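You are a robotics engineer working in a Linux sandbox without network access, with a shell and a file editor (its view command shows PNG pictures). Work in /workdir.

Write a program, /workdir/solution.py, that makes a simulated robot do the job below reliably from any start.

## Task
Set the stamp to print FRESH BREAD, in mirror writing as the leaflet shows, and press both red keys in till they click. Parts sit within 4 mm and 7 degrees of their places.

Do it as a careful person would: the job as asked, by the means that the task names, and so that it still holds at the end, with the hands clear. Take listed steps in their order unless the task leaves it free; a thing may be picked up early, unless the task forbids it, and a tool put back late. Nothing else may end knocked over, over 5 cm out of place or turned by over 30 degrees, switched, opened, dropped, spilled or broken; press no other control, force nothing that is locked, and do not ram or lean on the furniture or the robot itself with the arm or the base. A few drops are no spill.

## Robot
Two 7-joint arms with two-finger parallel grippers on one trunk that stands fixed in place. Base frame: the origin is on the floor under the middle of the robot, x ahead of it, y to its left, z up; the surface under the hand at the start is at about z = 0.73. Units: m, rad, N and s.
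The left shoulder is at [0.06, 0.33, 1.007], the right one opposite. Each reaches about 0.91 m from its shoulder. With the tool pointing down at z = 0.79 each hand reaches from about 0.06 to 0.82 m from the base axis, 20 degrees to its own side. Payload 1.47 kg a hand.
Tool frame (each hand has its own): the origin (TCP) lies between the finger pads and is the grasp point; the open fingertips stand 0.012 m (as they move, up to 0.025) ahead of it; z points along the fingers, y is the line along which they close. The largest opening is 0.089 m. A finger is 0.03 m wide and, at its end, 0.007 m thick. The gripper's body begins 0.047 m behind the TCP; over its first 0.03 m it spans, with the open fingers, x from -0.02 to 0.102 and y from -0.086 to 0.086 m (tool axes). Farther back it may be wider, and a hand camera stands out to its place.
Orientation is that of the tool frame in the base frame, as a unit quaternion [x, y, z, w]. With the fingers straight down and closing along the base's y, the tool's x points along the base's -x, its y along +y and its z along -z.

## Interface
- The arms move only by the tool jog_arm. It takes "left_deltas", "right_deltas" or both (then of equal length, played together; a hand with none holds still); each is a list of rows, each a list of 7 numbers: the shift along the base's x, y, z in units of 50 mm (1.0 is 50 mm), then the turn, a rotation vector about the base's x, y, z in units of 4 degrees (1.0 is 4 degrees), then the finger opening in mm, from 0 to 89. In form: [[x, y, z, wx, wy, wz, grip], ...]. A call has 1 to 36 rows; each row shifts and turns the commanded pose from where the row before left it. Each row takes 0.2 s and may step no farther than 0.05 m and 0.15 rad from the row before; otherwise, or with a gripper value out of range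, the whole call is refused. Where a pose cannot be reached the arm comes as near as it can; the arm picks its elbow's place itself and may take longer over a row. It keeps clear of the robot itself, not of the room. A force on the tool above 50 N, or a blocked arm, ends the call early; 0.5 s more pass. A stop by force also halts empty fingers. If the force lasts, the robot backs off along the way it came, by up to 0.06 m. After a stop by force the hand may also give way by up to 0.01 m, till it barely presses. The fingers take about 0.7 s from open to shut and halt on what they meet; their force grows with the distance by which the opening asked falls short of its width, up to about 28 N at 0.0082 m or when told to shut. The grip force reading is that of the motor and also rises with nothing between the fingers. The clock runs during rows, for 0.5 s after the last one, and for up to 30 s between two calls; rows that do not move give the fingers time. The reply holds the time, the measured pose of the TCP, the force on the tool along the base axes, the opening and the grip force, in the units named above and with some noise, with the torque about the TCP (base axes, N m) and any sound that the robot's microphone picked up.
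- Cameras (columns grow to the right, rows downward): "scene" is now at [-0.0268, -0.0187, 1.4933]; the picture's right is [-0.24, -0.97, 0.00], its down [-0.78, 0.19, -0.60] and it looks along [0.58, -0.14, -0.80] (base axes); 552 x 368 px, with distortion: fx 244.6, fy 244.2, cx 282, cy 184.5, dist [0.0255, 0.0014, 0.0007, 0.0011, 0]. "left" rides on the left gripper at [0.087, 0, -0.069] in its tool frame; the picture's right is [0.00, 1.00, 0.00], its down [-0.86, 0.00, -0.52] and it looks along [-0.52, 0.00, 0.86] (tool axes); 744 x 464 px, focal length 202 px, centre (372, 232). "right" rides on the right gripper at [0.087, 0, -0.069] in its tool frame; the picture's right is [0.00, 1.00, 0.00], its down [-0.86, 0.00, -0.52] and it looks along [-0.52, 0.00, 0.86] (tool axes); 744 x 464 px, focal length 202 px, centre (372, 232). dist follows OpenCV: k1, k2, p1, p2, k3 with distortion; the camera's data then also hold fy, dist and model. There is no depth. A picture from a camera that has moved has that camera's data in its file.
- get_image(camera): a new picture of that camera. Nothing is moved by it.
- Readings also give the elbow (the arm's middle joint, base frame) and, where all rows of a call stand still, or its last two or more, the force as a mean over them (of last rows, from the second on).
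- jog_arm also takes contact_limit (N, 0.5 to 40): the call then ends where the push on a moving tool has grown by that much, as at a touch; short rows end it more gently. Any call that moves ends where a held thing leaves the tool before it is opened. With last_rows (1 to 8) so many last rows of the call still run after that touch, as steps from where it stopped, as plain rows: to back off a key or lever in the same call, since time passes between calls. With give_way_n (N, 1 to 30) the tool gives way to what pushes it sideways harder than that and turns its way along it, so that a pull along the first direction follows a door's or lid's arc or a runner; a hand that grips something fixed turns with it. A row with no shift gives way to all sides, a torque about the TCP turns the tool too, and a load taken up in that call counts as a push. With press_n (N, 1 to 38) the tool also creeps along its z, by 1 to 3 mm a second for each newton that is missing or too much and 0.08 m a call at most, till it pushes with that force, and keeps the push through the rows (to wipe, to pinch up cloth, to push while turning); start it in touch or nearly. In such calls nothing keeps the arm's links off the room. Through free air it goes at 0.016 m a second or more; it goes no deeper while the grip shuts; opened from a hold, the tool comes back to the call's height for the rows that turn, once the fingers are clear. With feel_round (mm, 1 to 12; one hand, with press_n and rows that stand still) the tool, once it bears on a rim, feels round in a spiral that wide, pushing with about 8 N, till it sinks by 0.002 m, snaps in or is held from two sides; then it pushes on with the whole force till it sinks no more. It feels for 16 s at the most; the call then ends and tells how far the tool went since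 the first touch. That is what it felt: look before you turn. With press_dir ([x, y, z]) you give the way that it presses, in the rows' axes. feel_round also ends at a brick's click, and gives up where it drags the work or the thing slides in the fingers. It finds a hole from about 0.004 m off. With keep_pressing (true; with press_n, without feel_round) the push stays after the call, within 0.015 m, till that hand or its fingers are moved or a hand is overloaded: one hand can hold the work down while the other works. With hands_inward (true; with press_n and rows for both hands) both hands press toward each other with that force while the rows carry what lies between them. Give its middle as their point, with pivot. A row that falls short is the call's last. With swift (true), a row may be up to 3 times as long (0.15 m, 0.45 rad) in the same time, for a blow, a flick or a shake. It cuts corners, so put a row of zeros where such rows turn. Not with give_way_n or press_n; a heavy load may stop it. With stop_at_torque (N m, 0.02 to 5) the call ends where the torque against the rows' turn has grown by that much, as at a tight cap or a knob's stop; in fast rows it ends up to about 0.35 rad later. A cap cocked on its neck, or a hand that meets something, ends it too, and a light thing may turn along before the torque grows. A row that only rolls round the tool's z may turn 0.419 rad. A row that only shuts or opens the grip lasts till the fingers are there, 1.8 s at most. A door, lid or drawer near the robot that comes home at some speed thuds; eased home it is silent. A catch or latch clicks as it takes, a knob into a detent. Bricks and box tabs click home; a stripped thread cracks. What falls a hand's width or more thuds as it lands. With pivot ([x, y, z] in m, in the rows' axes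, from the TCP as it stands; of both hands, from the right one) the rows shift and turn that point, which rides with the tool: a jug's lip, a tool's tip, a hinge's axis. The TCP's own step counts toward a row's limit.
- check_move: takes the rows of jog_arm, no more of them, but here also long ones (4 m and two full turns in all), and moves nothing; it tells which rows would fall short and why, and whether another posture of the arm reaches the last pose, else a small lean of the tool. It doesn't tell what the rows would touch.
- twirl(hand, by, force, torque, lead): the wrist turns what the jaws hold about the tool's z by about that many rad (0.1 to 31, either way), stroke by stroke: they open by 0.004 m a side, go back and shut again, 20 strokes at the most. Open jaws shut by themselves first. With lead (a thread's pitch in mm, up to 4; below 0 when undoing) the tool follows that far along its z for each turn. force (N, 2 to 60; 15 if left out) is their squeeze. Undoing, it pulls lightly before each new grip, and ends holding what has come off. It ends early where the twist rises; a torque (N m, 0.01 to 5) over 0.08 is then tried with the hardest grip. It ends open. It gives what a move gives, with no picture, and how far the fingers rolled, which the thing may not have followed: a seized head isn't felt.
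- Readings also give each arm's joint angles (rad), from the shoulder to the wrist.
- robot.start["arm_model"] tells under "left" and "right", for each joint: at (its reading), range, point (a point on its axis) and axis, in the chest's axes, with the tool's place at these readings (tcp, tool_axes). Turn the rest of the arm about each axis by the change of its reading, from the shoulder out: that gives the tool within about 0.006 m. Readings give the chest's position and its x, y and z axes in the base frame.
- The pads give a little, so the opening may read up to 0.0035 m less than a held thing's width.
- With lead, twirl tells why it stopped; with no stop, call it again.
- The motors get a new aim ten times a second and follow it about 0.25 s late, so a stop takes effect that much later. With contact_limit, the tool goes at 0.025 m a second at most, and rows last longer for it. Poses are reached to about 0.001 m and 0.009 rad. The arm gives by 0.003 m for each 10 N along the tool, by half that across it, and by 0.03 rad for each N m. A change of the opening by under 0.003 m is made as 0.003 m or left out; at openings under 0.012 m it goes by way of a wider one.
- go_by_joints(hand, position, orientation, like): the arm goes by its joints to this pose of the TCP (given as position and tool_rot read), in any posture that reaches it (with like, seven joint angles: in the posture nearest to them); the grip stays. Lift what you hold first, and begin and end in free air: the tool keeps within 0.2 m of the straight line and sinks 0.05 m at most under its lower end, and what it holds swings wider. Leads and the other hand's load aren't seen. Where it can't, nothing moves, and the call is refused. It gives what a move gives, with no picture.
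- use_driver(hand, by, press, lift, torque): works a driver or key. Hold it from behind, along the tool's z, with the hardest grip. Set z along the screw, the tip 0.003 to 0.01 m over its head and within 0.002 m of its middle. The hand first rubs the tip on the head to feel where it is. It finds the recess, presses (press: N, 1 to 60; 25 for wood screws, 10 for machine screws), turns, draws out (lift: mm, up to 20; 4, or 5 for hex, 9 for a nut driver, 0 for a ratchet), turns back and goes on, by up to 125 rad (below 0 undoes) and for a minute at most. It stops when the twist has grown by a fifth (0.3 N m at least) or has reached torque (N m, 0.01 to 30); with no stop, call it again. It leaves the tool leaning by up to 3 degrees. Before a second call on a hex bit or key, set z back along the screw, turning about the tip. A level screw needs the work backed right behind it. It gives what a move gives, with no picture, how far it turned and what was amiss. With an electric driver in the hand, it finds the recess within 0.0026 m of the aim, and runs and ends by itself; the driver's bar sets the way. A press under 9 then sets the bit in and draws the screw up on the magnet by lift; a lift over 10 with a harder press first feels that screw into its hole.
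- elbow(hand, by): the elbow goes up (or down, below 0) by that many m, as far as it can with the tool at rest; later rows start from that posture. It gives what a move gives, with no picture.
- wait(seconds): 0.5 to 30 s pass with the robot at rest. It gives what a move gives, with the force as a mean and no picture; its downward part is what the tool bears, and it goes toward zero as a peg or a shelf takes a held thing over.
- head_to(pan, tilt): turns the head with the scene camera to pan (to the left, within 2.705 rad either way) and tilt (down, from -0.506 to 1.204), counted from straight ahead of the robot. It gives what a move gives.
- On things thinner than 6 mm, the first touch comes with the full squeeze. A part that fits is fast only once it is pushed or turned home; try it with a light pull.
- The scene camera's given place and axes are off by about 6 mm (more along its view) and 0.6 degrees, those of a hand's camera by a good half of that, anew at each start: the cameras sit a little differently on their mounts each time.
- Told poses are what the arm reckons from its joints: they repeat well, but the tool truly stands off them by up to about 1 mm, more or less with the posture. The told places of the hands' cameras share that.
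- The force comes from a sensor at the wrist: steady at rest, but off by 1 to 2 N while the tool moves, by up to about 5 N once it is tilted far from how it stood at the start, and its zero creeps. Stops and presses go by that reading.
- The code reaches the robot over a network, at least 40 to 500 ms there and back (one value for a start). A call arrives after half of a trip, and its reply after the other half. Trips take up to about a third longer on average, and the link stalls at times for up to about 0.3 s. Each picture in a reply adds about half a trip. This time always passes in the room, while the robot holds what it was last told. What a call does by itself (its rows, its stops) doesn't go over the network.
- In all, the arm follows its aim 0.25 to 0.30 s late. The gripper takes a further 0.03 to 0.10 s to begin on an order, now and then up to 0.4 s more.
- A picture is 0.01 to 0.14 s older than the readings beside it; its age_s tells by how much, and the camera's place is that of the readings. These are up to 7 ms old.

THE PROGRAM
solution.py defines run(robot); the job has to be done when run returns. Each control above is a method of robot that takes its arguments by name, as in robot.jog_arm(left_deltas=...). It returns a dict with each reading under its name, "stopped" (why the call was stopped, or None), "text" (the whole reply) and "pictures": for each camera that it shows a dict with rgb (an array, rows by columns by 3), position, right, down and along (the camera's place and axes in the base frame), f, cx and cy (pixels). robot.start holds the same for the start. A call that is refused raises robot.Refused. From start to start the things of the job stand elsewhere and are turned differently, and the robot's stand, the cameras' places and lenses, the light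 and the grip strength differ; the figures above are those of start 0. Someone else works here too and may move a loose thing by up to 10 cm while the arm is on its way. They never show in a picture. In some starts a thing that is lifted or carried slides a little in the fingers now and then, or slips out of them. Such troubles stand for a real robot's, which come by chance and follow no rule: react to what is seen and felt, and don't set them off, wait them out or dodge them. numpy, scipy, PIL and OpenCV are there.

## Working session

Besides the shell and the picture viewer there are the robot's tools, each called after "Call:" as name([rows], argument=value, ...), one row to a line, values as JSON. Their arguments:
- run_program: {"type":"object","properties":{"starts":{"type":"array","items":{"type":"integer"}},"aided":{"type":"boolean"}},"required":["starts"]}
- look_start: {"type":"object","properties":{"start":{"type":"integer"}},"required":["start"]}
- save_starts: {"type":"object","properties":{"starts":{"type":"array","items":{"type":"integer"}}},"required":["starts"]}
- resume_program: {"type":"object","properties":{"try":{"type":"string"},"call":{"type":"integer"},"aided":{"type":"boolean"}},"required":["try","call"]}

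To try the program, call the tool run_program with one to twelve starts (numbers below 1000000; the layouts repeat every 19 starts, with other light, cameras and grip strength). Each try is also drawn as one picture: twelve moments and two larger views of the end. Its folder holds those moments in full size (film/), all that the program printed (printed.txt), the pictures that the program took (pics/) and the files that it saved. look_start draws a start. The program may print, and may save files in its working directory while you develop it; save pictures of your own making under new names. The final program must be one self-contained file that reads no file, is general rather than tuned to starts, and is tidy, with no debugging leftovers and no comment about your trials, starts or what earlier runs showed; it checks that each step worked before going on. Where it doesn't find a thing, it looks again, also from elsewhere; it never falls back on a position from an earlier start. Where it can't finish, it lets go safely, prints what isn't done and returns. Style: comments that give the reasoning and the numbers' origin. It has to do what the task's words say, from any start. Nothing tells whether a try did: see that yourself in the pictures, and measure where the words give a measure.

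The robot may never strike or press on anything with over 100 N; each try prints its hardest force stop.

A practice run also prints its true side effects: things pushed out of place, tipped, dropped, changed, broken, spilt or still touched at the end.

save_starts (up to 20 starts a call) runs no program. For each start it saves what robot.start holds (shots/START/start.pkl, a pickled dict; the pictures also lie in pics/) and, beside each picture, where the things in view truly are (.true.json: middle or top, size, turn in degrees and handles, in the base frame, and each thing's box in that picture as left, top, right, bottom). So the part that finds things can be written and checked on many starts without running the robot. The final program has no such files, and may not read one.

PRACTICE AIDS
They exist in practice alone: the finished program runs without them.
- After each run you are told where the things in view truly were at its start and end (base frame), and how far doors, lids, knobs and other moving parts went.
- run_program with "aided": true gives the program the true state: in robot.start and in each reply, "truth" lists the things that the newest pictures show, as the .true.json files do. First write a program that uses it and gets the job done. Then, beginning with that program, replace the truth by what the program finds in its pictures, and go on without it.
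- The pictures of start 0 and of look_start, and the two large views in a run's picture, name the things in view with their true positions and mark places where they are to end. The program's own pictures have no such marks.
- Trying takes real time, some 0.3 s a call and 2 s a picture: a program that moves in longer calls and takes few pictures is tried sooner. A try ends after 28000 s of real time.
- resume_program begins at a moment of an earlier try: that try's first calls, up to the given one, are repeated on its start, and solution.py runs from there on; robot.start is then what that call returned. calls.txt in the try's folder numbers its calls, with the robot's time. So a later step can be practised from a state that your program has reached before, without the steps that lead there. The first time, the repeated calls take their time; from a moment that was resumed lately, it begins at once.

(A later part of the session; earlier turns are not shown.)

Call:
run_program(starts=[1,2,4,5,6,8,13,15,17], aided=true)

```text
start 1: the program ran to its end; ended at 82 s after 54 calls; force stops 0; side effects: none; picture: runs/006_start1/film.png
truly, at the start (base frame, m): word stamp middle [0.573, 0.201, 0.749], turned -18.0 degrees; letter h block middle [0.48, -0.259, 0.744], turned 78.0 degrees; letter s block middle [0.773, 0.167, 0.744], turned 63.0 degrees; letter e block middle [0.477, -0.096, 0.744], turned 92.0 degrees; letter r block middle [0.737, 0.321, 0.744], turned 36.0 degrees; letter f block middle [0.779, 0.23, 0.744], turned -116.0 degrees; letter d block middle [0.669, -0.242, 0.744], turned -95.0 degrees; letter a block middle [0.833, 0.071, 0.744], turned -175.0 degrees; letter e block middle [0.725, 0.234, 0.744], turned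 21.0 degrees; letter r block middle [0.627, 0.404, 0.744], turned 53.0 degrees; letter b block middle [0.731, -0.137, 0.744], turned 56.0 degrees; red lock key middle [0.772, -0.277, 0.738], turned 65.0 degrees; red lock key middle [0.642, 0.047, 0.738], turned 127.0 degrees; letter p block middle [0.655, 0.334, 0.744], turned -84.0 degrees; letter n block middle [0.655, -0.152, 0.744], turned -1.0 degrees
truly, at the end (base frame, m): word stamp middle [0.573, 0.201, 0.749], turned -18.0 degrees; letter h block middle [0.48, -0.259, 0.744], turned 78.0 degrees; letter s block middle [0.773, 0.167, 0.744], turned 63.0 degrees; letter e block middle [0.477, -0.096, 0.744], turned 92.0 degrees; letter r block middle [0.737, 0.321, 0.744], turned 36.0 degrees; letter f block middle [0.779, 0.23, 0.744], turned -116.0 degrees; letter d block middle [0.669, -0.242, 0.744], turned -95.0 degrees; letter a block middle [0.833, 0.071, 0.744], turned -175.0 degrees; letter e block middle [0.725, 0.234, 0.744], turned 21.0 degrees; letter r block middle [0.627, 0.404, 0.744], turned 53.0 degrees; letter b block middle [0.731, -0.137, 0.744], turned 56.0 degrees; red lock key middle [0.772, -0.277, 0.738], turned 65.0 degrees; red lock key middle [0.642, 0.047, 0.738], turned 127.0 degrees; letter p block middle [0.655, 0.334, 0.744], turned -84.0 degrees; letter n block middle [0.655, -0.152, 0.744], turned -1.0 degrees
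 dt 2.5 max dq 1.4 minz 0.84
go left [0.573 0.201 0.85 ] err [ 0.3 -0.2  0.1] dq [ 0.03 -0.   -0.04 -0.    0.02  0.   -0.01] None dt 2.8 max dq 1.6 minz 0.85
go left [0.573 0.201 0.85 ] err [-0.3 -0.3 -0.4] dq [ 0.02 -0.   -0.02  0.    0.01 -0.01 -0.01] None dt 2.8 max dq 1.6 minz 0.85
go left [0.642 0.047 0.832] err [-0.1 -0.5  0.2] dq [-0.01  0.    0.01 -0.   -0.    0.   -0.  ] None dt 3.2 max dq 2.1 minz 0.832
go left [0.8   0.06  0.824] err [ 0.4 -0.3 -0.5] dq [ 0.01  0.01 -0.03 -0.    0.03 -0.   -0.02] None dt 2.6 max dq 1.4 minz 0.823
go left [0.738 0.156 0.822] err [0.1 0.2 0. ] dq [ 0.02  0.   -0.02  0.    0.02 -0.   -0.02] None dt 2.0 max dq 0.8 minz 0.822
go left [0.733 0.232 0.817] err [ 0.  -0.2  0.4] dq [-0.   -0.   -0.   -0.   -0.01  0.    0.01] None dt 2.1 max dq 0.9 minz 0.812
go left [0.725 0.234 0.832] err [ 0.1 -0.2  0.5] dq [ 0.01 -0.   -0.01  0.    0.01 -0.    0.  ] None dt 2.4 max dq 1.2 minz 0.807
go left [0.737 0.321 0.832] err [-0.1  0.4 -0.1] dq [-0.   -0.    0.    0.01  0.   -0.01 -0.  ] None dt 3.3 max dq 2.1 minz 0.832
go left [0.655 0.334 0.832] err [-0.3  0.3  0.3] dq [-0.01 -0.    0.01  0.01 -0.   -0.    0.  ] None dt 1.7 max dq 0.5 minz 0.831
go left [0.627 0.404 0.832] err [-0.1  0.4 -0.1] dq [ 0.01 -0.   -0.01  0.    0.01 -0.   -0.01] None dt 1.1 max dq 0.1 minz 0.832
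go left [0.36 0.3  1.02] err [-0.6  0.  -0.1] dq [-0.01 -0.01  0.01  0.    0.   -0.    0.  ] None dt 2.8 max dq 1.8 minz 0.892
no ik right [0.573 0.201 0.85 ]
no ik right [0.573 0.201 0.85 ]
no ik right [0.573 0.201 0.85 ]
no ik right [0.573 0.201 0.85 ]
go right [ 0.73  -0.263  0.817] err [-0.1 -0.1  0.1] dq [ 0.04  0.01 -0.04  0.01  0.06 -0.01 -0.05] None dt 2.2 max dq 1.3 minz 0.817
go right [ 0.48  -0.259  0.832] err [-0.1 -0.1  0.1] dq [-0.02 -0.    0.02  0.   -0.   -0.    0.  ] None dt 3.7 max dq 2.3 minz 0.817
go right [ 0.669 -0.242  0.832] err [ 0.1 -0.1  0. ] dq [ 0.03  0.   -0.04 -0.    0.03 -0.   -0.01] None dt 4.4 max dq 3.0 minz 0.832
go right [ 0.655 -0.152  0.832] err [-0.1  0.3  0.3] dq [-0.   -0.    0.01  0.   -0.01 -0.    0.  ] None dt 2.7 max dq 1.5 minz 0.832
go right [ 0.686 -0.132  0.817] err [-0.4 -0.  -0.1] dq [ 0.02  0.   -0.02  0.01  0.03 -0.01 -0.02] None dt 2.4 max dq 1.0 minz 0.817
go right [ 0.477 -0.096  0.832] err [-0.8 -0.3 -0.1] dq [ 0.01 -0.   -0.01  0.01  0.   -0.01 -0.  ] None dt 1.9 max dq 0.8 minz 0.817
go right [ 0.36 -0.3   1.02] err [-0.5  0.2  0.1] dq [-0. -0.  0.  0.  0. -0.  0.] None dt 3.1 max dq 1.9 minz 0.892

start 2: the program ran to its end; ended at 96 s after 54 calls; force stops 0; side effects: none; picture: runs/006_start2/film.png
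truly, at the start (base frame, m): word stamp middle [0.692, -0.117, 0.749], turned -160.0 degrees; letter h block middle [0.556, -0.039, 0.744], turned -111.0 degrees; letter s block middle [0.571, 0.078, 0.744], turned -143.0 degrees; letter e block middle [0.761, -0.287, 0.744], turned 104.0 degrees; letter r block middle [0.767, 0.113, 0.744], turned -119.0 degrees; letter f block middle [0.736, 0.013, 0.744], turned 54.0 degrees; letter d block middle [0.486, 0.088, 0.744], turned 148.0 degrees; letter a block middle [0.574, -0.351, 0.744], turned -179.0 degrees; letter e block middle [0.607, 0.22, 0.744], turned 90.0 degrees; letter r block middle [0.646, 0.078, 0.744], turned -171.0 degrees; letter b block middle [0.476, -0.037, 0.744], turned -28.0 degrees; red lock key middle [0.557, -0.124, 0.738], turned -5.0 degrees; red lock key middle [0.708, 0.184, 0.738], turned 129.0 degrees; letter p block middle [0.555, 0.234, 0.744], turned -84.0 degrees; letter n block middle [0.555, -0.252, 0.744], turned -1.0 degrees
truly, at the end (base frame, m): word stamp middle [0.692, -0.117, 0.749], turned -160.0 degrees; letter h block middle [0.556, -0.039, 0.744], turned -111.0 degrees; letter s block middle [0.571, 0.078, 0.744], turned -143.0 degrees; letter e block middle [0.761, -0.287, 0.744], turned 104.0 degrees; letter r block middle [0.697, 0.087, 0.744], turned -115.0 degrees; letter f block middle [0.736, 0.013, 0.744], turned 54.0 degrees; letter d block middle [0.486, 0.088, 0.744], turned 148.0 degrees; letter a block middle [0.574, -0.351, 0.744], turned -179.0 degrees; letter e block middle [0.607, 0.22, 0.744], turned 90.0 degrees; letter r block middle [0.646, 0.078, 0.744], turned -171.0 degrees; letter b block middle [0.476, -0.037, 0.744], turned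 -28.0 degrees; red lock key middle [0.557, -0.124, 0.738], turned -5.0 degrees; red lock key middle [0.708, 0.184, 0.738], turned 129.0 degrees; letter n block middle [0.555, -0.252, 0.744], turned -1.0 degrees; letter p block middle [0.555, 0.234, 0.744], turned -84.0 degrees; brass bearing middle [0.545, -0.545, 0.742], turned -85.0 degrees
dq 1.3 minz 0.815
go left [0.571 0.078 0.832] err [-0.4 -0.2  0.4] dq [-0. -0.  0.  0. -0.  0.  0.] None dt 2.2 max dq 0.8 minz 0.815
go left [0.646 0.078 0.832] err [ 0.2  0.4 -0.7] dq [-0.01  0.    0.01 -0.   -0.    0.    0.  ] None dt 2.0 max dq 0.5 minz 0.832
go left [0.486 0.088 0.832] err [-0.4  0.1 -0.1] dq [-0.04 -0.01  0.04  0.01 -0.03 -0.01  0.02] None dt 3.9 max dq 2.3 minz 0.828
go left [0.728 0.118 0.821] err [ 0.1 -0.6 -0.3] dq [-0.01  0.    0.01 -0.   -0.03  0.01  0.02] None dt 4.0 max dq 2.5 minz 0.82
go left [0.708 0.184 0.832] err [ 0.   0.1 -0.6] dq [-0.01  0.    0.01  0.   -0.01  0.   -0.  ] None dt 3.6 max dq 2.1 minz 0.817
go left [0.607 0.22  0.832] err [ 0.5  0.  -0.1] dq [-0.02  0.    0.02 -0.   -0.01  0.    0.01] None dt 5.6 max dq 3.8 minz 0.831
go left [0.555 0.234 0.832] err [0.3 0.2 0. ] dq [-0.01 -0.    0.01  0.   -0.   -0.    0.  ] None dt 1.7 max dq 0.2 minz 0.832
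go left [0.36 0.3  1.02] err [-0.2  0.4 -0.1] dq [-0.01 -0.    0.01  0.    0.   -0.   -0.  ] None dt 2.6 max dq 1.4 minz 0.892
go right [ 0.692 -0.117  0.85 ] err [ 0.8 -0.1  0. ] dq [-0.01  0.    0.02 -0.   -0.01  0.    0.01] None dt 2.6 max dq 1.4 minz 0.85
go right [ 0.692 -0.117  0.85 ] err [ 0.3  0.2 -0.1] dq [-0.03  0.    0.04 -0.   -0.03  0.    0.01] None dt 3.1 max dq 1.6 minz 0.85
go right [ 0.692 -0.117  0.85 ] err [-0.4  0.4 -0.1] dq [ 0.01  0.   -0.02 -0.    0.02  0.   -0.01] None dt 6.4 max dq 4.6 minz 0.846
go right [ 0.692 -0.117  0.85 ] err [0.  0.2 0.1] dq [ 0.    0.   -0.01 -0.    0.    0.   -0.  ] None dt 3.0 max dq 1.5 minz 0.847
go right [ 0.574 -0.351  0.832] err [-0.4  0.   0.6] dq [-0.01  0.    0.01 -0.    0.    0.01 -0.  ] None dt 2.7 max dq 1.5 minz 0.832
go right [ 0.729 -0.288  0.825] err [-0.2  0.2 -0.9] dq [ 0.    0.    0.   -0.   -0.01  0.01  0.01] None dt 1.9 max dq 0.5 minz 0.824
go right [ 0.555 -0.252  0.832] err [ 0.3  0.1 -0.2] dq [-0.04  0.    0.04 -0.   -0.01  0.    0.  ] None dt 4.6 max dq 2.9 minz 0.823
go right [ 0.557 -0.124  0.832] err [0.1 0.3 0.5] dq [ 0.01  0.   -0.01 -0.01  0.    0.01 -0.01] None dt 5.1 max dq 3.4 minz 0.831
go right [ 0.556 -0.039  0.832] err [-0.3  0.2  0.5] dq [ 0.01  0.   -0.   -0.    0.01  0.01 -0.  ] None dt 3.6 max dq 2.0 minz 0.832
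go right [ 0.476 -0.037  0.832] err [ 0.  -0.2  0.1] dq [-0.01 -0.    0.01  0.   -0.   -0.   -0.  ] None dt 2.8 max dq 1.4 minz 0.832
go right [ 0.36 -0.3   1.02] err [-0.2  0.   0.1] dq [-0.01 -0.    0.    0.    0.   -0.   -0.01] None dt 2.1 max dq 1.0 minz 0.893

start 4: the program ran to its end; ended at 95 s after 62 calls; force stops 0; side effects: none; picture: runs/006_start4/film.png
truly, at the start (base frame, m): word stamp middle [0.623, 0.025, 0.749], turned -24.0 degrees; letter h block middle [0.756, 0.199, 0.744], turned 172.0 degrees; letter s block middle [0.734, 0.368, 0.744], turned -3.0 degrees; letter e block middle [0.798, -0.137, 0.744], turned 178.0 degrees; letter r block middle [0.702, 0.27, 0.744], turned -62.0 degrees; letter f block middle [0.664, 0.381, 0.744], turned 97.0 degrees; letter d block middle [0.656, -0.11, 0.744], turned -44.0 degrees; letter a block middle [0.732, -0.134, 0.744], turned 42.0 degrees; letter e block middle [0.555, 0.193, 0.744], turned -121.0 degrees; letter r block middle [0.436, 0.217, 0.744], turned 95.0 degrees; letter b block middle [0.594, -0.262, 0.744], turned 155.0 degrees; red lock key middle [0.817, -0.25, 0.738], turned 59.0 degrees; red lock key middle [0.677, 0.215, 0.738], turned -141.0 degrees; letter n block middle [0.605, -0.152, 0.744], turned -1.0 degrees; brass bearing middle [0.595, -0.445, 0.742], turned -85.0 degrees; blue bearing middle [0.67, -0.445, 0.747], turned -94.0 degrees
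truly, at the end (base frame, m): word stamp middle [0.623, 0.025, 0.749], turned -24.0 degrees; letter h block middle [0.756, 0.199, 0.744], turned 172.0 degrees; letter s block middle [0.734, 0.368, 0.744], turned -3.0 degrees; letter e block middle [0.798, -0.137, 0.744], turned 178.0 degrees; letter r block middle [0.702, 0.27, 0.744], turned -62.0 degrees; letter f block middle [0.664, 0.381, 0.744], turned 97.0 degrees; letter d block middle [0.656, -0.11, 0.744], turned -44.0 degrees; letter a block middle [0.755, -0.197, 0.744], turned 41.0 degrees; letter e block middle [0.555, 0.193, 0.744], turned -121.0 degrees; letter r block middle [0.436, 0.217, 0.744], turned 95.0 degrees; letter b block middle [0.594, -0.262, 0.744], turned 155.0 degrees; red lock key middle [0.817, -0.25, 0.738], turned 59.0 degrees; red lock key middle [0.677, 0.215, 0.738], turned -141.0 degrees; letter p block middle [0.605, 0.334, 0.744], turned -84.0 degrees; brass bearing middle [0.595, -0.445, 0.742], turned -85.0 degrees; letter n block middle [0.605, -0.152, 0.744], turned -1.0 degrees
q 0.6 minz 0.832
go left [0.723 0.188 0.824] err [-0.3 -1.3  0.4] dq [-0.02 -0.    0.02 -0.   -0.02  0.01  0.01] None dt 1.5 max dq 0.4 minz 0.824
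go left [0.677 0.215 0.832] err [ 0.6  0.  -0.1] dq [-0.02  0.    0.03 -0.01 -0.02  0.    0.01] None dt 4.5 max dq 3.2 minz 0.823
go left [0.436 0.217 0.832] err [-0.6 -0.1  0.3] dq [ 0.06 -0.   -0.06  0.   -0.01 -0.    0.01] None dt 5.6 max dq 4.2 minz 0.832
go left [0.702 0.27  0.832] err [-0.4  0.   0.1] dq [-0.01 -0.    0.01  0.   -0.   -0.    0.01] None dt 4.3 max dq 2.9 minz 0.832
go left [0.605 0.334 0.832] err [0.  0.3 0. ] dq [-0.03 -0.    0.03  0.01 -0.02 -0.01  0.01] None dt 1.6 max dq 0.6 minz 0.832
go left [0.734 0.368 0.832] err [ 0.4 -0.2 -0.1] dq [-0.02  0.01  0.03 -0.01 -0.02  0.01  0.01] None dt 1.8 max dq 0.8 minz 0.832
go left [0.664 0.381 0.832] err [-0.3  0.   0.2] dq [-0.03  0.    0.04 -0.   -0.02  0.    0.01] None dt 1.4 max dq 0.5 minz 0.832
go left [0.36 0.3  1.02] err [-0.3 -0.2 -0.8] dq [-0.01 -0.    0.01  0.    0.   -0.   -0.  ] None dt 2.8 max dq 1.7 minz 0.892
go right [0.623 0.025 0.85 ] err [ 0.1  0.7 -0.8] dq [-0.01  0.01  0.02 -0.01 -0.02  0.01  0.01] None dt 3.4 max dq 2.3 minz 0.85
go right [0.623 0.025 0.85 ] err [0.2 0.5 0. ] dq [ 0.   -0.   -0.01  0.    0.   -0.   -0.  ] None dt 6.3 max dq 4.7 minz 0.85
go right [0.623 0.025 0.85 ] err [-0.1  0.4  0.3] dq [-0.01  0.    0.01 -0.   -0.01  0.    0.  ] None dt 2.7 max dq 1.6 minz 0.85
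go right [0.623 0.025 0.85 ] err [ 0.6  0.1 -0.3] dq [-0.01  0.    0.02 -0.   -0.02  0.    0.  ] None dt 2.7 max dq 1.6 minz 0.85
go right [ 0.594 -0.262  0.832] err [-0.2  0.3  1. ] dq [ 0.   -0.   -0.   -0.    0.    0.   -0.01] None dt 2.2 max dq 1.2 minz 0.832
go right [ 0.779 -0.259  0.821] err [-0.   0.2 -0.8] dq [-0.01  0.    0.01  0.   -0.01 -0.    0.  ] None dt 1.9 max dq 0.8 minz 0.821
go right [ 0.605 -0.152  0.832] err [-0.4 -0.1 -0.3] dq [-0.01 -0.    0.01  0.   -0.   -0.   -0.  ] None dt 1.8 max dq 0.6 minz 0.819
go right [ 0.756 -0.123  0.817] err [ 0.3 -0.3 -0.4] dq [ 0.    0.   -0.01 -0.    0.01 -0.   -0.01] None dt 2.0 max dq 0.9 minz 0.817
go right [ 0.695 -0.135  0.822] err [ 0.3 -0.1  0.3] dq [ 0.01  0.   -0.01  0.    0.   -0.01 -0.  ] None dt 1.7 max dq 0.6 minz 0.816
go right [ 0.656 -0.11   0.832] err [0.  0.5 0.5] dq [ 0.01 -0.   -0.01 -0.    0.    0.   -0.  ] None dt 1.9 max dq 0.8 minz 0.819
go right [ 0.36 -0.3   1.02] err [-0.1 -0.3 -0.6] dq [-0.   -0.   -0.    0.    0.   -0.01 -0.  ] None dt 2.2 max dq 1.2 minz 0.891

start 5: the program ran to its end; ended at 123 s after 62 calls; force stops 0; side effects: none; picture: runs/006_start5/film.png
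truly, at the start (base frame, m): word stamp middle [0.573, -0.001, 0.749], turned -38.0 degrees; letter h block middle [0.758, 0.007, 0.744], turned -115.0 degrees; letter s block middle [0.646, 0.352, 0.744], turned -141.0 degrees; letter e block middle [0.689, -0.192, 0.744], turned 121.0 degrees; letter r block middle [0.813, -0.001, 0.744], turned 25.0 degrees; letter f block middle [0.641, 0.173, 0.744], turned 87.0 degrees; letter d block middle [0.533, 0.139, 0.744], turned -134.0 degrees; letter a block middle [0.518, -0.14, 0.744], turned -15.0 degrees; letter e block middle [0.726, 0.162, 0.744], turned -153.0 degrees; letter r block middle [0.743, 0.24, 0.744], turned 53.0 degrees; letter b block middle [0.729, -0.344, 0.744], turned 154.0 degrees; red lock key middle [0.76, -0.181, 0.738], turned -72.0 degrees; red lock key middle [0.742, -0.128, 0.738], turned 62.0 degrees; letter n block middle [0.605, -0.202, 0.744], turned -1.0 degrees; letter p block middle [0.605, 0.284, 0.744], turned -84.0 degrees
truly, at the end (base frame, m): word stamp middle [0.573, -0.001, 0.749], turned -38.0 degrees; letter h block middle [0.758, 0.007, 0.744], turned -115.0 degrees; letter s block middle [0.646, 0.352, 0.744], turned -141.0 degrees; letter e block middle [0.689, -0.192, 0.744], turned 121.0 degrees; letter r block middle [0.813, -0.001, 0.744], turned 25.0 degrees; letter f block middle [0.641, 0.173, 0.744], turned 87.0 degrees; letter d block middle [0.533, 0.139, 0.744], turned -134.0 degrees; letter a block middle [0.518, -0.14, 0.744], turned -15.0 degrees; letter e block middle [0.726, 0.162, 0.744], turned -153.0 degrees; letter r block middle [0.743, 0.24, 0.744], turned 53.0 degrees; letter b block middle [0.729, -0.344, 0.744], turned 154.0 degrees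; red lock key middle [0.76, -0.181, 0.738], turned -72.0 degrees; red lock key middle [0.742, -0.128, 0.738], turned 62.0 degrees; letter p block middle [0.605, 0.284, 0.744], turned -84.0 degrees; letter n block middle [0.605, -0.202, 0.744], turned -1.0 degrees; brass bearing middle [0.595, -0.495, 0.742], turned -85.0 degrees
 dt 2.1 max dq 0.8 minz 0.815
go left [0.533 0.139 0.832] err [-0.5  0.8  0.1] dq [-0.02 -0.    0.01  0.01 -0.   -0.01  0.  ] None dt 2.7 max dq 0.7 minz 0.816
go left [0.691 0.151 0.822] err [ 0.2 -0.5  0. ] dq [ 0.01  0.   -0.01 -0.    0.01  0.   -0.  ] None dt 2.4 max dq 0.6 minz 0.822
go left [0.641 0.173 0.832] err [0.1 0.1 0.2] dq [-0.03  0.    0.03 -0.   -0.02  0.    0.01] None dt 4.5 max dq 2.5 minz 0.822
go left [0.697 0.242 0.817] err [ 0.  -0.2 -0.7] dq [ 0.01  0.    0.01 -0.    0.09 -0.   -0.08] None dt 3.3 max dq 1.5 minz 0.807
go left [0.605 0.284 0.832] err [-0.1  0.   0.4] dq [ 0.03  0.   -0.03 -0.    0.02  0.   -0.01] None dt 3.5 max dq 1.7 minz 0.809
go left [0.646 0.352 0.832] err [0.3 0.6 0.5] dq [-0.01  0.    0.01 -0.   -0.01  0.    0.  ] None dt 5.4 max dq 3.4 minz 0.832
go left [0.36 0.3  1.02] err [0.  0.2 0.1] dq [-0.01 -0.    0.01  0.    0.   -0.   -0.  ] None dt 3.1 max dq 1.7 minz 0.892
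go right [ 0.573 -0.001  0.85 ] err [ 0.3 -0.1 -0.6] dq [-0.01  0.    0.   -0.   -0.    0.   -0.  ] None dt 3.4 max dq 2.1 minz 0.85
go right [ 0.573 -0.001  0.85 ] err [0.4 0.3 0.3] dq [ 0.03  0.   -0.04 -0.    0.02 -0.   -0.01] None dt 6.9 max dq 4.7 minz 0.849
go right [ 0.573 -0.001  0.85 ] err [0.  0.2 0.2] dq [-0.01  0.    0.   -0.   -0.    0.   -0.  ] None dt 3.5 max dq 1.6 minz 0.85
go right [ 0.573 -0.001  0.85 ] err [ 0.1  0.  -0.5] dq [-0.02  0.    0.03 -0.   -0.02  0.    0.01] None dt 3.4 max dq 1.6 minz 0.85
go right [ 0.729 -0.344  0.832] err [0.  0.4 0.1] dq [-0.02  0.    0.04 -0.   -0.03  0.    0.02] None dt 3.6 max dq 2.3 minz 0.832
go right [ 0.605 -0.202  0.832] err [ 0.3 -0.3  0.3] dq [ 0.01  0.   -0.01 -0.01  0.    0.01 -0.  ] None dt 5.0 max dq 2.9 minz 0.832
go right [ 0.689 -0.192  0.832] err [ 0.4 -0.4  0.2] dq [ 0.01  0.   -0.02 -0.    0.02  0.   -0.01] None dt 2.8 max dq 1.0 minz 0.832
go right [ 0.72  -0.188  0.82 ] err [ 0.6 -0.8 -0. ] dq [-0.02  0.    0.01 -0.   -0.03  0.    0.02] None dt 3.0 max dq 1.1 minz 0.813
go right [ 0.518 -0.14   0.832] err [0.4 0.2 0.5] dq [ 0.01 -0.   -0.01  0.    0.   -0.   -0.  ] None dt 4.6 max dq 2.6 minz 0.819
go right [ 0.697 -0.123  0.817] err [-0.5  0.5 -0.2] dq [ 0.02  0.   -0.02  0.    0.01 -0.   -0.  ] None dt 5.9 max dq 3.8 minz 0.817
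go right [0.774 0.004 0.821] err [-0.2  0.7 -0.1] dq [-0.01  0.    0.02 -0.01 -0.02  0.01  0.01] None dt 2.5 max dq 0.8 minz 0.816
go right [ 0.36 -0.3   1.02] err [ 0.  -0.2  0.2] dq [-0. -0.  0.  0. -0. -0. -0.] None dt 2.9 max dq 1.6 minz 0.88

start 6: the program ran to its end; ended at 109 s after 62 calls; force stops 0; side effects: none; picture: runs/006_start6/film.png
truly, at the start (base frame, m): word stamp middle [0.591, -0.085, 0.749], turned -17.0 degrees; letter h block middle [0.544, -0.296, 0.744], turned -106.0 degrees; letter s block middle [0.537, 0.268, 0.744], turned 77.0 degrees; letter e block middle [0.618, -0.195, 0.744], turned -109.0 degrees; letter r block middle [0.393, 0.07, 0.744], turned -147.0 degrees; letter f block middle [0.754, -0.073, 0.744], turned 14.0 degrees; letter d block middle [0.733, -0.342, 0.744], turned 74.0 degrees; letter a block middle [0.833, -0.188, 0.744], turned 4.0 degrees; letter e block middle [0.637, 0.102, 0.744], turned -153.0 degrees; letter r block middle [0.68, 0.22, 0.744], turned -53.0 degrees; letter b block middle [0.773, -0.006, 0.744], turned -160.0 degrees; red lock key middle [0.683, -0.196, 0.738], turned -173.0 degrees; red lock key middle [0.491, 0.062, 0.738], turned -141.0 degrees; letter p block middle [0.605, 0.184, 0.744], turned -84.0 degrees; letter n block middle [0.605, -0.302, 0.744], turned -1.0 degrees
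truly, at the end (base frame, m): word stamp middle [0.591, -0.085, 0.749], turned -17.0 degrees; letter h block middle [0.544, -0.296, 0.744], turned -106.0 degrees; letter s block middle [0.537, 0.268, 0.744], turned 77.0 degrees; letter e block middle [0.618, -0.195, 0.744], turned -109.0 degrees; letter r block middle [0.393, 0.07, 0.744], turned -147.0 degrees; letter f block middle [0.754, -0.073, 0.744], turned 14.0 degrees; letter d block middle [0.733, -0.342, 0.744], turned 74.0 degrees; letter a block middle [0.833, -0.188, 0.744], turned 4.0 degrees; letter e block middle [0.637, 0.102, 0.744], turned -153.0 degrees; letter r block middle [0.68, 0.22, 0.744], turned -53.0 degrees; letter b block middle [0.773, -0.006, 0.744], turned -160.0 degrees; red lock key middle [0.683, -0.196, 0.738], turned -173.0 degrees; red lock key middle [0.491, 0.062, 0.738], turned -141.0 degrees; letter n block middle [0.605, -0.302, 0.744], turned -1.0 degrees; letter p block middle [0.605, 0.184, 0.744], turned -84.0 degrees
1  0.   -0.01 -0.  ] None dt 1.9 max dq 0.9 minz 0.832
go left [0.393 0.07  0.832] err [-0.2 -0.2 -0.3] dq [-0.09  0.    0.09 -0.   -0.01  0.    0.01] None dt 4.8 max dq 3.1 minz 0.832
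go left [0.637 0.102 0.832] err [ 0.2  0.2 -0.5] dq [ 0.  0. -0. -0.  0.  0. -0.] None dt 2.2 max dq 0.9 minz 0.832
go left [0.605 0.184 0.832] err [-0.5  0.   0. ] dq [-0.01 -0.    0.01  0.01 -0.01 -0.01  0.  ] None dt 2.4 max dq 1.1 minz 0.831
go left [0.68  0.22  0.832] err [-0.1  0.1  0. ] dq [ 0.01  0.   -0.02 -0.    0.01  0.   -0.01] None dt 5.2 max dq 3.6 minz 0.832
go left [0.537 0.268 0.832] err [-0.5 -0.4  0. ] dq [-0.01  0.    0.01  0.   -0.    0.    0.  ] None dt 5.7 max dq 4.1 minz 0.831
go left [0.36 0.3  1.02] err [-0.4  0.3 -0.5] dq [-0. -0.  0.  0.  0. -0. -0.] None dt 2.9 max dq 1.8 minz 0.892
go right [ 0.591 -0.085  0.85 ] err [ 0.1  0.2 -0.7] dq [ 0.01  0.   -0.01 -0.01  0.    0.01  0.  ] None dt 3.8 max dq 2.6 minz 0.85
go right [ 0.591 -0.085  0.85 ] err [-0.3 -0.2 -0.2] dq [ 0.01 -0.   -0.01  0.01  0.01 -0.   -0.01] None dt 6.5 max dq 4.7 minz 0.849
go right [ 0.591 -0.085  0.85 ] err [ 0.5 -0.2  0.1] dq [-0.01  0.    0.01  0.   -0.01 -0.    0.  ] None dt 3.0 max dq 1.6 minz 0.85
go right [ 0.591 -0.085  0.85 ] err [-0.3 -0.2  0. ] dq [-0.04 -0.    0.04  0.   -0.03 -0.    0.02] None dt 2.9 max dq 1.6 minz 0.85
go right [ 0.733 -0.342  0.832] err [0.  1.3 0. ] dq [ 0.01  0.   -0.02 -0.    0.02  0.01 -0.  ] None dt 2.4 max dq 0.5 minz 0.832
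go right [ 0.605 -0.302  0.832] err [0.7 0.1 0.2] dq [-0.  0.  0. -0. -0. -0.  0.] None dt 3.5 max dq 1.4 minz 0.831
go right [ 0.544 -0.296  0.832] err [ 0.4 -0.1  0.2] dq [-0.04  0.    0.04 -0.   -0.01  0.01  0.01] None dt 2.6 max dq 1.3 minz 0.832
go right [ 0.683 -0.196  0.832] err [0.5 0.4 0. ] dq [ 0.01  0.01 -0.01 -0.01  0.01  0.01 -0.  ] None dt 2.7 max dq 1.3 minz 0.832
go right [ 0.618 -0.195  0.832] err [-0.1  0.2 -0.1] dq [ 0.01 -0.   -0.01  0.01  0.   -0.01 -0.  ] None dt 3.5 max dq 2.1 minz 0.832
go right [ 0.795 -0.197  0.821] err [ 0.8 -0.3 -0.1] dq [ 0.    0.   -0.   -0.01  0.01  0.01 -0.  ] None dt 3.7 max dq 2.2 minz 0.82
go right [ 0.722 -0.074  0.825] err [-0.  -0.9 -0.3] dq [ 0.01 -0.   -0.02  0.01  0.01 -0.01 -0.  ] None dt 1.9 max dq 0.7 minz 0.821
go right [ 0.733 -0.013  0.82 ] err [ 0.4 -1.6  0.7] dq [-0.   -0.   -0.    0.    0.02 -0.   -0.02] None dt 2.2 max dq 0.2 minz 0.82
go right [ 0.36 -0.3   1.02] err [ 0.1 -0.4  0. ] dq [-0. -0.  0.  0.  0. -0. -0.] None dt 2.4 max dq 1.3 minz 0.88

start 8: the program ran to its end; ended at 108 s after 62 calls; force stops 0; side effects: none; picture: runs/006_start8/film.png
truly, at the start (base frame, m): word stamp middle [0.494, 0.071, 0.749], turned 123.0 degrees; letter h block middle [0.661, -0.18, 0.744], turned 144.0 degrees; letter s block middle [0.79, 0.006, 0.744], turned 156.0 degrees; letter e block middle [0.616, -0.111, 0.744], turned -11.0 degrees; letter r block middle [0.75, 0.271, 0.744], turned 140.0 degrees; letter f block middle [0.636, -0.026, 0.744], turned 27.0 degrees; letter d block middle [0.696, -0.304, 0.744], turned -143.0 degrees; letter a block middle [0.805, -0.167, 0.744], turned -141.0 degrees; letter e block middle [0.547, -0.25, 0.744], turned -84.0 degrees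; letter r block middle [0.731, 0.075, 0.744], turned 148.0 degrees; letter b block middle [0.753, -0.084, 0.744], turned 141.0 degrees; red lock key middle [0.551, -0.09, 0.738], turned 123.0 degrees; red lock key middle [0.71, 0.151, 0.738], turned 129.0 degrees; letter n block middle [0.605, -0.252, 0.744], turned -1.0 degrees; letter p block middle [0.605, 0.234, 0.744], turned -84.0 degrees
truly, at the end (base frame, m): word stamp middle [0.494, 0.071, 0.749], turned 123.0 degrees; letter h block middle [0.661, -0.18, 0.744], turned 144.0 degrees; letter s block middle [0.79, 0.006, 0.744], turned 156.0 degrees; letter e block middle [0.616, -0.111, 0.744], turned -11.0 degrees; letter r block middle [0.75, 0.271, 0.744], turned 140.0 degrees; letter f block middle [0.636, -0.026, 0.744], turned 27.0 degrees; letter d block middle [0.696, -0.304, 0.744], turned -143.0 degrees; letter a block middle [0.805, -0.167, 0.744], turned -141.0 degrees; letter e block middle [0.547, -0.25, 0.744], turned -84.0 degrees; letter r block middle [0.731, 0.075, 0.744], turned 148.0 degrees; letter b block middle [0.753, -0.084, 0.744], turned 141.0 degrees; red lock key middle [0.551, -0.09, 0.738], turned 123.0 degrees; red lock key middle [0.71, 0.151, 0.738], turned 129.0 degrees; letter n block middle [0.605, -0.252, 0.744], turned -1.0 degrees; letter p block middle [0.605, 0.234, 0.744], turned -84.0 degrees; brass bearing middle [0.595, -0.545, 0.742], turned -85.0 degrees
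.] None dt 4.2 max dq 3.0 minz 0.815
go left [0.685 0.087 0.815] err [-0.3 -0.1  0. ] dq [-0.01  0.   -0.    0.   -0.06 -0.01  0.06] None dt 1.9 max dq 1.0 minz 0.81
go left [0.71  0.151 0.832] err [ 0.  -0.2  0.5] dq [-0.01 -0.    0.02  0.01 -0.02 -0.01  0.01] None dt 2.3 max dq 1.3 minz 0.802
go left [0.605 0.234 0.832] err [-0.1  0.4  0.7] dq [ 0.02 -0.   -0.02  0.    0.01 -0.   -0.01] None dt 3.6 max dq 2.5 minz 0.832
go left [0.704 0.273 0.817] err [-0.2 -0.4 -0.6] dq [ 0.01  0.   -0.02  0.   -0.09 -0.    0.09] None dt 2.8 max dq 1.8 minz 0.81
go left [0.36 0.3  1.02] err [0.4 0.1 0.2] dq [-0. -0. -0.  0.  0. -0.  0.] None dt 2.3 max dq 1.3 minz 0.877
go right [0.494 0.071 0.85 ] err [-0.3  0.4 -0.4] dq [-0.  0.  0.  0.  0. -0. -0.] None dt 2.5 max dq 1.6 minz 0.85
go right [0.494 0.071 0.85 ] err [0.6 0.4 0.3] dq [-0.03  0.    0.03 -0.   -0.02  0.    0.01] None dt 2.5 max dq 1.6 minz 0.849
go right [0.494 0.071 0.85 ] err [-0.3  0.2  0. ] dq [-0.04  0.    0.05  0.   -0.03 -0.    0.02] None dt 2.6 max dq 1.6 minz 0.85
go right [0.494 0.071 0.85 ] err [0.1 0.2 0.2] dq [-0.02  0.    0.03 -0.   -0.02  0.    0.01] None dt 2.5 max dq 1.5 minz 0.847
go right [ 0.696 -0.304  0.832] err [ 0.5 -0.1 -0.6] dq [-0.01  0.01  0.01 -0.   -0.    0.    0.01] None dt 3.5 max dq 2.3 minz 0.832
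go right [ 0.605 -0.252  0.832] err [ 0.2  0.5 -0.3] dq [-0.02  0.    0.03 -0.   -0.01  0.    0.01] None dt 3.4 max dq 2.3 minz 0.83
go right [ 0.547 -0.25   0.832] err [-0.4 -0.2 -0.2] dq [ 0.02  0.   -0.02  0.    0.   -0.   -0.  ] None dt 5.9 max dq 4.5 minz 0.831
go right [ 0.661 -0.18   0.832] err [0.1 0.6 0. ] dq [-0.03  0.    0.04 -0.   -0.03  0.    0.02] None dt 5.2 max dq 3.9 minz 0.831
go right [ 0.763 -0.153  0.817] err [ 0.   0.3 -0. ] dq [ 0.    0.   -0.    0.    0.01 -0.01 -0.  ] None dt 4.7 max dq 3.5 minz 0.817
go right [ 0.616 -0.111  0.832] err [-0.2  0.2  0.2] dq [ 0.   -0.01 -0.    0.01 -0.   -0.01  0.  ] None dt 1.5 max dq 0.6 minz 0.817
go right [ 0.551 -0.09   0.832] err [ 0.2  0.2 -0.3] dq [-0.03  0.    0.03  0.   -0.01 -0.    0.01] None dt 3.4 max dq 2.3 minz 0.832
go right [ 0.708 -0.079  0.817] err [ 0.   0.1 -0.1] dq [ 0.03  0.   -0.03  0.    0.04 -0.01 -0.02] None dt 4.1 max dq 2.9 minz 0.817
go right [ 0.636 -0.026  0.832] err [-0.2  0.3  0.2] dq [-0.01  0.    0.01 -0.   -0.01  0.    0.01] None dt 5.4 max dq 4.1 minz 0.796
go right [ 0.36 -0.3   1.02] err [-0.5 -0.1  0.1] dq [-0.01 -0.01  0.01  0.    0.   -0.    0.  ] None dt 4.2 max dq 3.0 minz 0.893

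start 13: the program ran to its end; ended at 95 s after 62 calls; force stops 0; side effects: none; picture: runs/006_start13/film.png
truly, at the start (base frame, m): word stamp middle [0.544, -0.063, 0.749], turned 90.0 degrees; letter h block middle [0.65, -0.059, 0.744], turned -112.0 degrees; letter s block middle [0.541, 0.269, 0.744], turned -172.0 degrees; letter e block middle [0.687, -0.121, 0.744], turned -169.0 degrees; letter r block middle [0.758, -0.041, 0.744], turned -158.0 degrees; letter f block middle [0.577, 0.099, 0.744], turned 86.0 degrees; letter d block middle [0.545, -0.282, 0.744], turned 9.0 degrees; letter a block middle [0.742, -0.438, 0.744], turned 95.0 degrees; letter e block middle [0.816, 0.024, 0.744], turned 23.0 degrees; letter r block middle [0.765, 0.167, 0.744], turned -48.0 degrees; letter b block middle [0.743, -0.348, 0.744], turned -44.0 degrees; red lock key middle [0.766, 0.107, 0.738], turned 163.0 degrees; red lock key middle [0.739, -0.166, 0.738], turned 169.0 degrees; letter n block middle [0.605, -0.252, 0.744], turned -1.0 degrees; brass bearing middle [0.595, -0.545, 0.742], turned -85.0 degrees; letter p block middle [0.605, 0.234, 0.744], turned -84.0 degrees
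truly, at the end (base frame, m): word stamp middle [0.544, -0.063, 0.749], turned 90.0 degrees; letter h block middle [0.65, -0.059, 0.744], turned -112.0 degrees; letter s block middle [0.541, 0.269, 0.744], turned -172.0 degrees; letter e block middle [0.687, -0.121, 0.744], turned -169.0 degrees; letter r block middle [0.758, -0.041, 0.744], turned -158.0 degrees; letter f block middle [0.577, 0.099, 0.744], turned 86.0 degrees; letter d block middle [0.545, -0.282, 0.744], turned 9.0 degrees; letter a block middle [0.742, -0.438, 0.744], turned 95.0 degrees; letter e block middle [0.816, 0.024, 0.744], turned 23.0 degrees; letter r block middle [0.765, 0.167, 0.744], turned -48.0 degrees; letter b block middle [0.743, -0.348, 0.744], turned -44.0 degrees; red lock key middle [0.766, 0.107, 0.738], turned 163.0 degrees; red lock key middle [0.739, -0.166, 0.738], turned 169.0 degrees; letter n block middle [0.605, -0.252, 0.744], turned -1.0 degrees; letter p block middle [0.605, 0.234, 0.744], turned -84.0 degrees
ne dt 4.5 max dq 3.3 minz 0.815
go left [0.577 0.099 0.832] err [-0.2 -0.3  0.4] dq [-0.03 -0.    0.03  0.   -0.02 -0.01  0.01] None dt 3.3 max dq 2.2 minz 0.815
go left [0.731 0.096 0.822] err [-0.2 -0.3 -0.3] dq [ 0.01 -0.   -0.01 -0.    0.01 -0.   -0.  ] None dt 3.5 max dq 2.4 minz 0.822
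go left [0.719 0.169 0.817] err [-0.5  0.2 -0.3] dq [ 0.  0. -0. -0.  0.  0.  0.] None dt 1.7 max dq 0.8 minz 0.811
go left [0.605 0.234 0.832] err [0.6 0.  0.9] dq [ 0.01 -0.   -0.01 -0.    0.    0.    0.  ] None dt 2.5 max dq 1.5 minz 0.809
go left [0.541 0.269 0.832] err [-0.4  0.6  0.4] dq [-0.01 -0.    0.01  0.   -0.    0.    0.  ] None dt 2.7 max dq 1.6 minz 0.832
go left [0.36 0.3  1.02] err [-0.2 -0.2 -0.1] dq [ 0.01 -0.   -0.    0.   -0.   -0.    0.01] None dt 1.6 max dq 0.7 minz 0.893
go right [ 0.544 -0.063  0.85 ] err [0.6 0.1 0.1] dq [ 0.01 -0.   -0.01  0.    0.01 -0.   -0.  ] None dt 2.9 max dq 1.9 minz 0.85
go right [ 0.544 -0.063  0.85 ] err [0.3 0.1 0. ] dq [-0.01  0.    0.01 -0.   -0.    0.    0.  ] None dt 2.6 max dq 1.6 minz 0.85
go right [ 0.544 -0.063  0.85 ] err [-0.4 -0.1 -0.1] dq [-0.   -0.    0.    0.01  0.   -0.01 -0.01] None dt 2.7 max dq 1.6 minz 0.85
go right [ 0.544 -0.063  0.85 ] err [ 0.   0.1 -0.1] dq [-0.06  0.    0.06  0.   -0.03  0.    0.02] None dt 2.6 max dq 1.6 minz 0.85
go right [ 0.71  -0.439  0.825] err [-0.2 -0.3  0.3] dq [ 0.01 -0.   -0.01 -0.    0.01  0.01 -0.01] None dt 3.5 max dq 2.3 minz 0.825
go right [ 0.703 -0.355  0.82 ] err [-0.5 -0.6  0.4] dq [ 0.   -0.   -0.    0.    0.   -0.01 -0.  ] None dt 1.1 max dq 0.3 minz 0.819
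go right [ 0.545 -0.282  0.832] err [ 0.4 -0.4  0.4] dq [-0.03 -0.01  0.04 -0.   -0.02 -0.    0.01] None dt 4.7 max dq 3.4 minz 0.804
go right [ 0.605 -0.252  0.832] err [0.3 0.4 0.1] dq [ 0.01  0.   -0.   -0.01 -0.    0.01  0.  ] None dt 4.0 max dq 2.8 minz 0.83
go right [ 0.703 -0.173  0.822] err [-0.1  0.3  0.1] dq [ 0.    0.   -0.   -0.   -0.    0.01  0.  ] None dt 1.7 max dq 0.7 minz 0.819
go right [ 0.687 -0.121  0.832] err [0.  0.9 0.6] dq [-0.01  0.    0.01 -0.   -0.01  0.    0.01] None dt 1.9 max dq 0.9 minz 0.817
go right [ 0.65  -0.059  0.832] err [ 0.1  0.3 -0.2] dq [-0.02  0.    0.02 -0.   -0.02  0.    0.01] None dt 2.0 max dq 0.9 minz 0.832
go right [ 0.721 -0.031  0.821] err [-0.2 -0.1 -0.1] dq [ 0.01 -0.   -0.01  0.    0.02 -0.01 -0.01] None dt 3.2 max dq 1.9 minz 0.821
go right [ 0.36 -0.3   1.02] err [-0.2 -0.6  0. ] dq [-0. -0.  0.  0.  0. -0.  0.] None dt 2.3 max dq 1.3 minz 0.882

start 15: the program ran to its end; ended at 97 s after 54 calls; force stops 0; side effects: none; picture: runs/006_start15/film.png
truly, at the start (base frame, m): word stamp middle [0.685, -0.118, 0.749], turned 157.0 degrees; letter h block middle [0.54, -0.202, 0.744], turned 14.0 degrees; letter s block middle [0.574, 0.162, 0.744], turned -46.0 degrees; letter e block middle [0.853, -0.304, 0.744], turned -9.0 degrees; letter r block middle [0.707, 0.143, 0.744], turned 142.0 degrees; letter f block middle [0.552, -0.005, 0.744], turned 22.0 degrees; letter d block middle [0.439, -0.157, 0.744], turned 13.0 degrees; letter a block middle [0.543, -0.129, 0.744], turned -22.0 degrees; letter e block middle [0.524, 0.053, 0.744], turned 46.0 degrees; letter r block middle [0.582, 0.058, 0.744], turned 78.0 degrees; letter b block middle [0.442, 0.031, 0.744], turned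 -39.0 degrees; red lock key middle [0.479, -0.313, 0.738], turned -61.0 degrees; red lock key middle [0.675, 0.068, 0.738], turned -175.0 degrees; letter p block middle [0.555, 0.234, 0.744], turned -84.0 degrees; letter n block middle [0.555, -0.252, 0.744], turned -1.0 degrees; brass bearing middle [0.545, -0.545, 0.742], turned -85.0 degrees
truly, at the end (base frame, m): word stamp middle [0.685, -0.118, 0.749], turned 157.0 degrees; letter h block middle [0.54, -0.202, 0.744], turned 14.0 degrees; letter s block middle [0.574, 0.162, 0.744], turned -46.0 degrees; letter e block middle [0.853, -0.304, 0.744], turned -9.0 degrees; letter r block middle [0.707, 0.143, 0.744], turned 142.0 degrees; letter f block middle [0.552, -0.005, 0.744], turned 22.0 degrees; letter d block middle [0.439, -0.157, 0.744], turned 13.0 degrees; letter a block middle [0.543, -0.129, 0.744], turned -22.0 degrees; letter e block middle [0.524, 0.053, 0.744], turned 46.0 degrees; letter r block middle [0.582, 0.058, 0.744], turned 78.0 degrees; letter b block middle [0.442, 0.031, 0.744], turned -39.0 degrees; red lock key middle [0.479, -0.313, 0.738], turned -61.0 degrees; red lock key middle [0.675, 0.068, 0.738], turned -175.0 degrees; letter n block middle [0.555, -0.252, 0.744], turned -1.0 degrees; letter p block middle [0.555, 0.234, 0.744], turned -84.0 degrees; brass bearing middle [0.545, -0.545, 0.742], turned -85.0 degrees
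 None dt 4.2 max dq 3.0 minz 0.832
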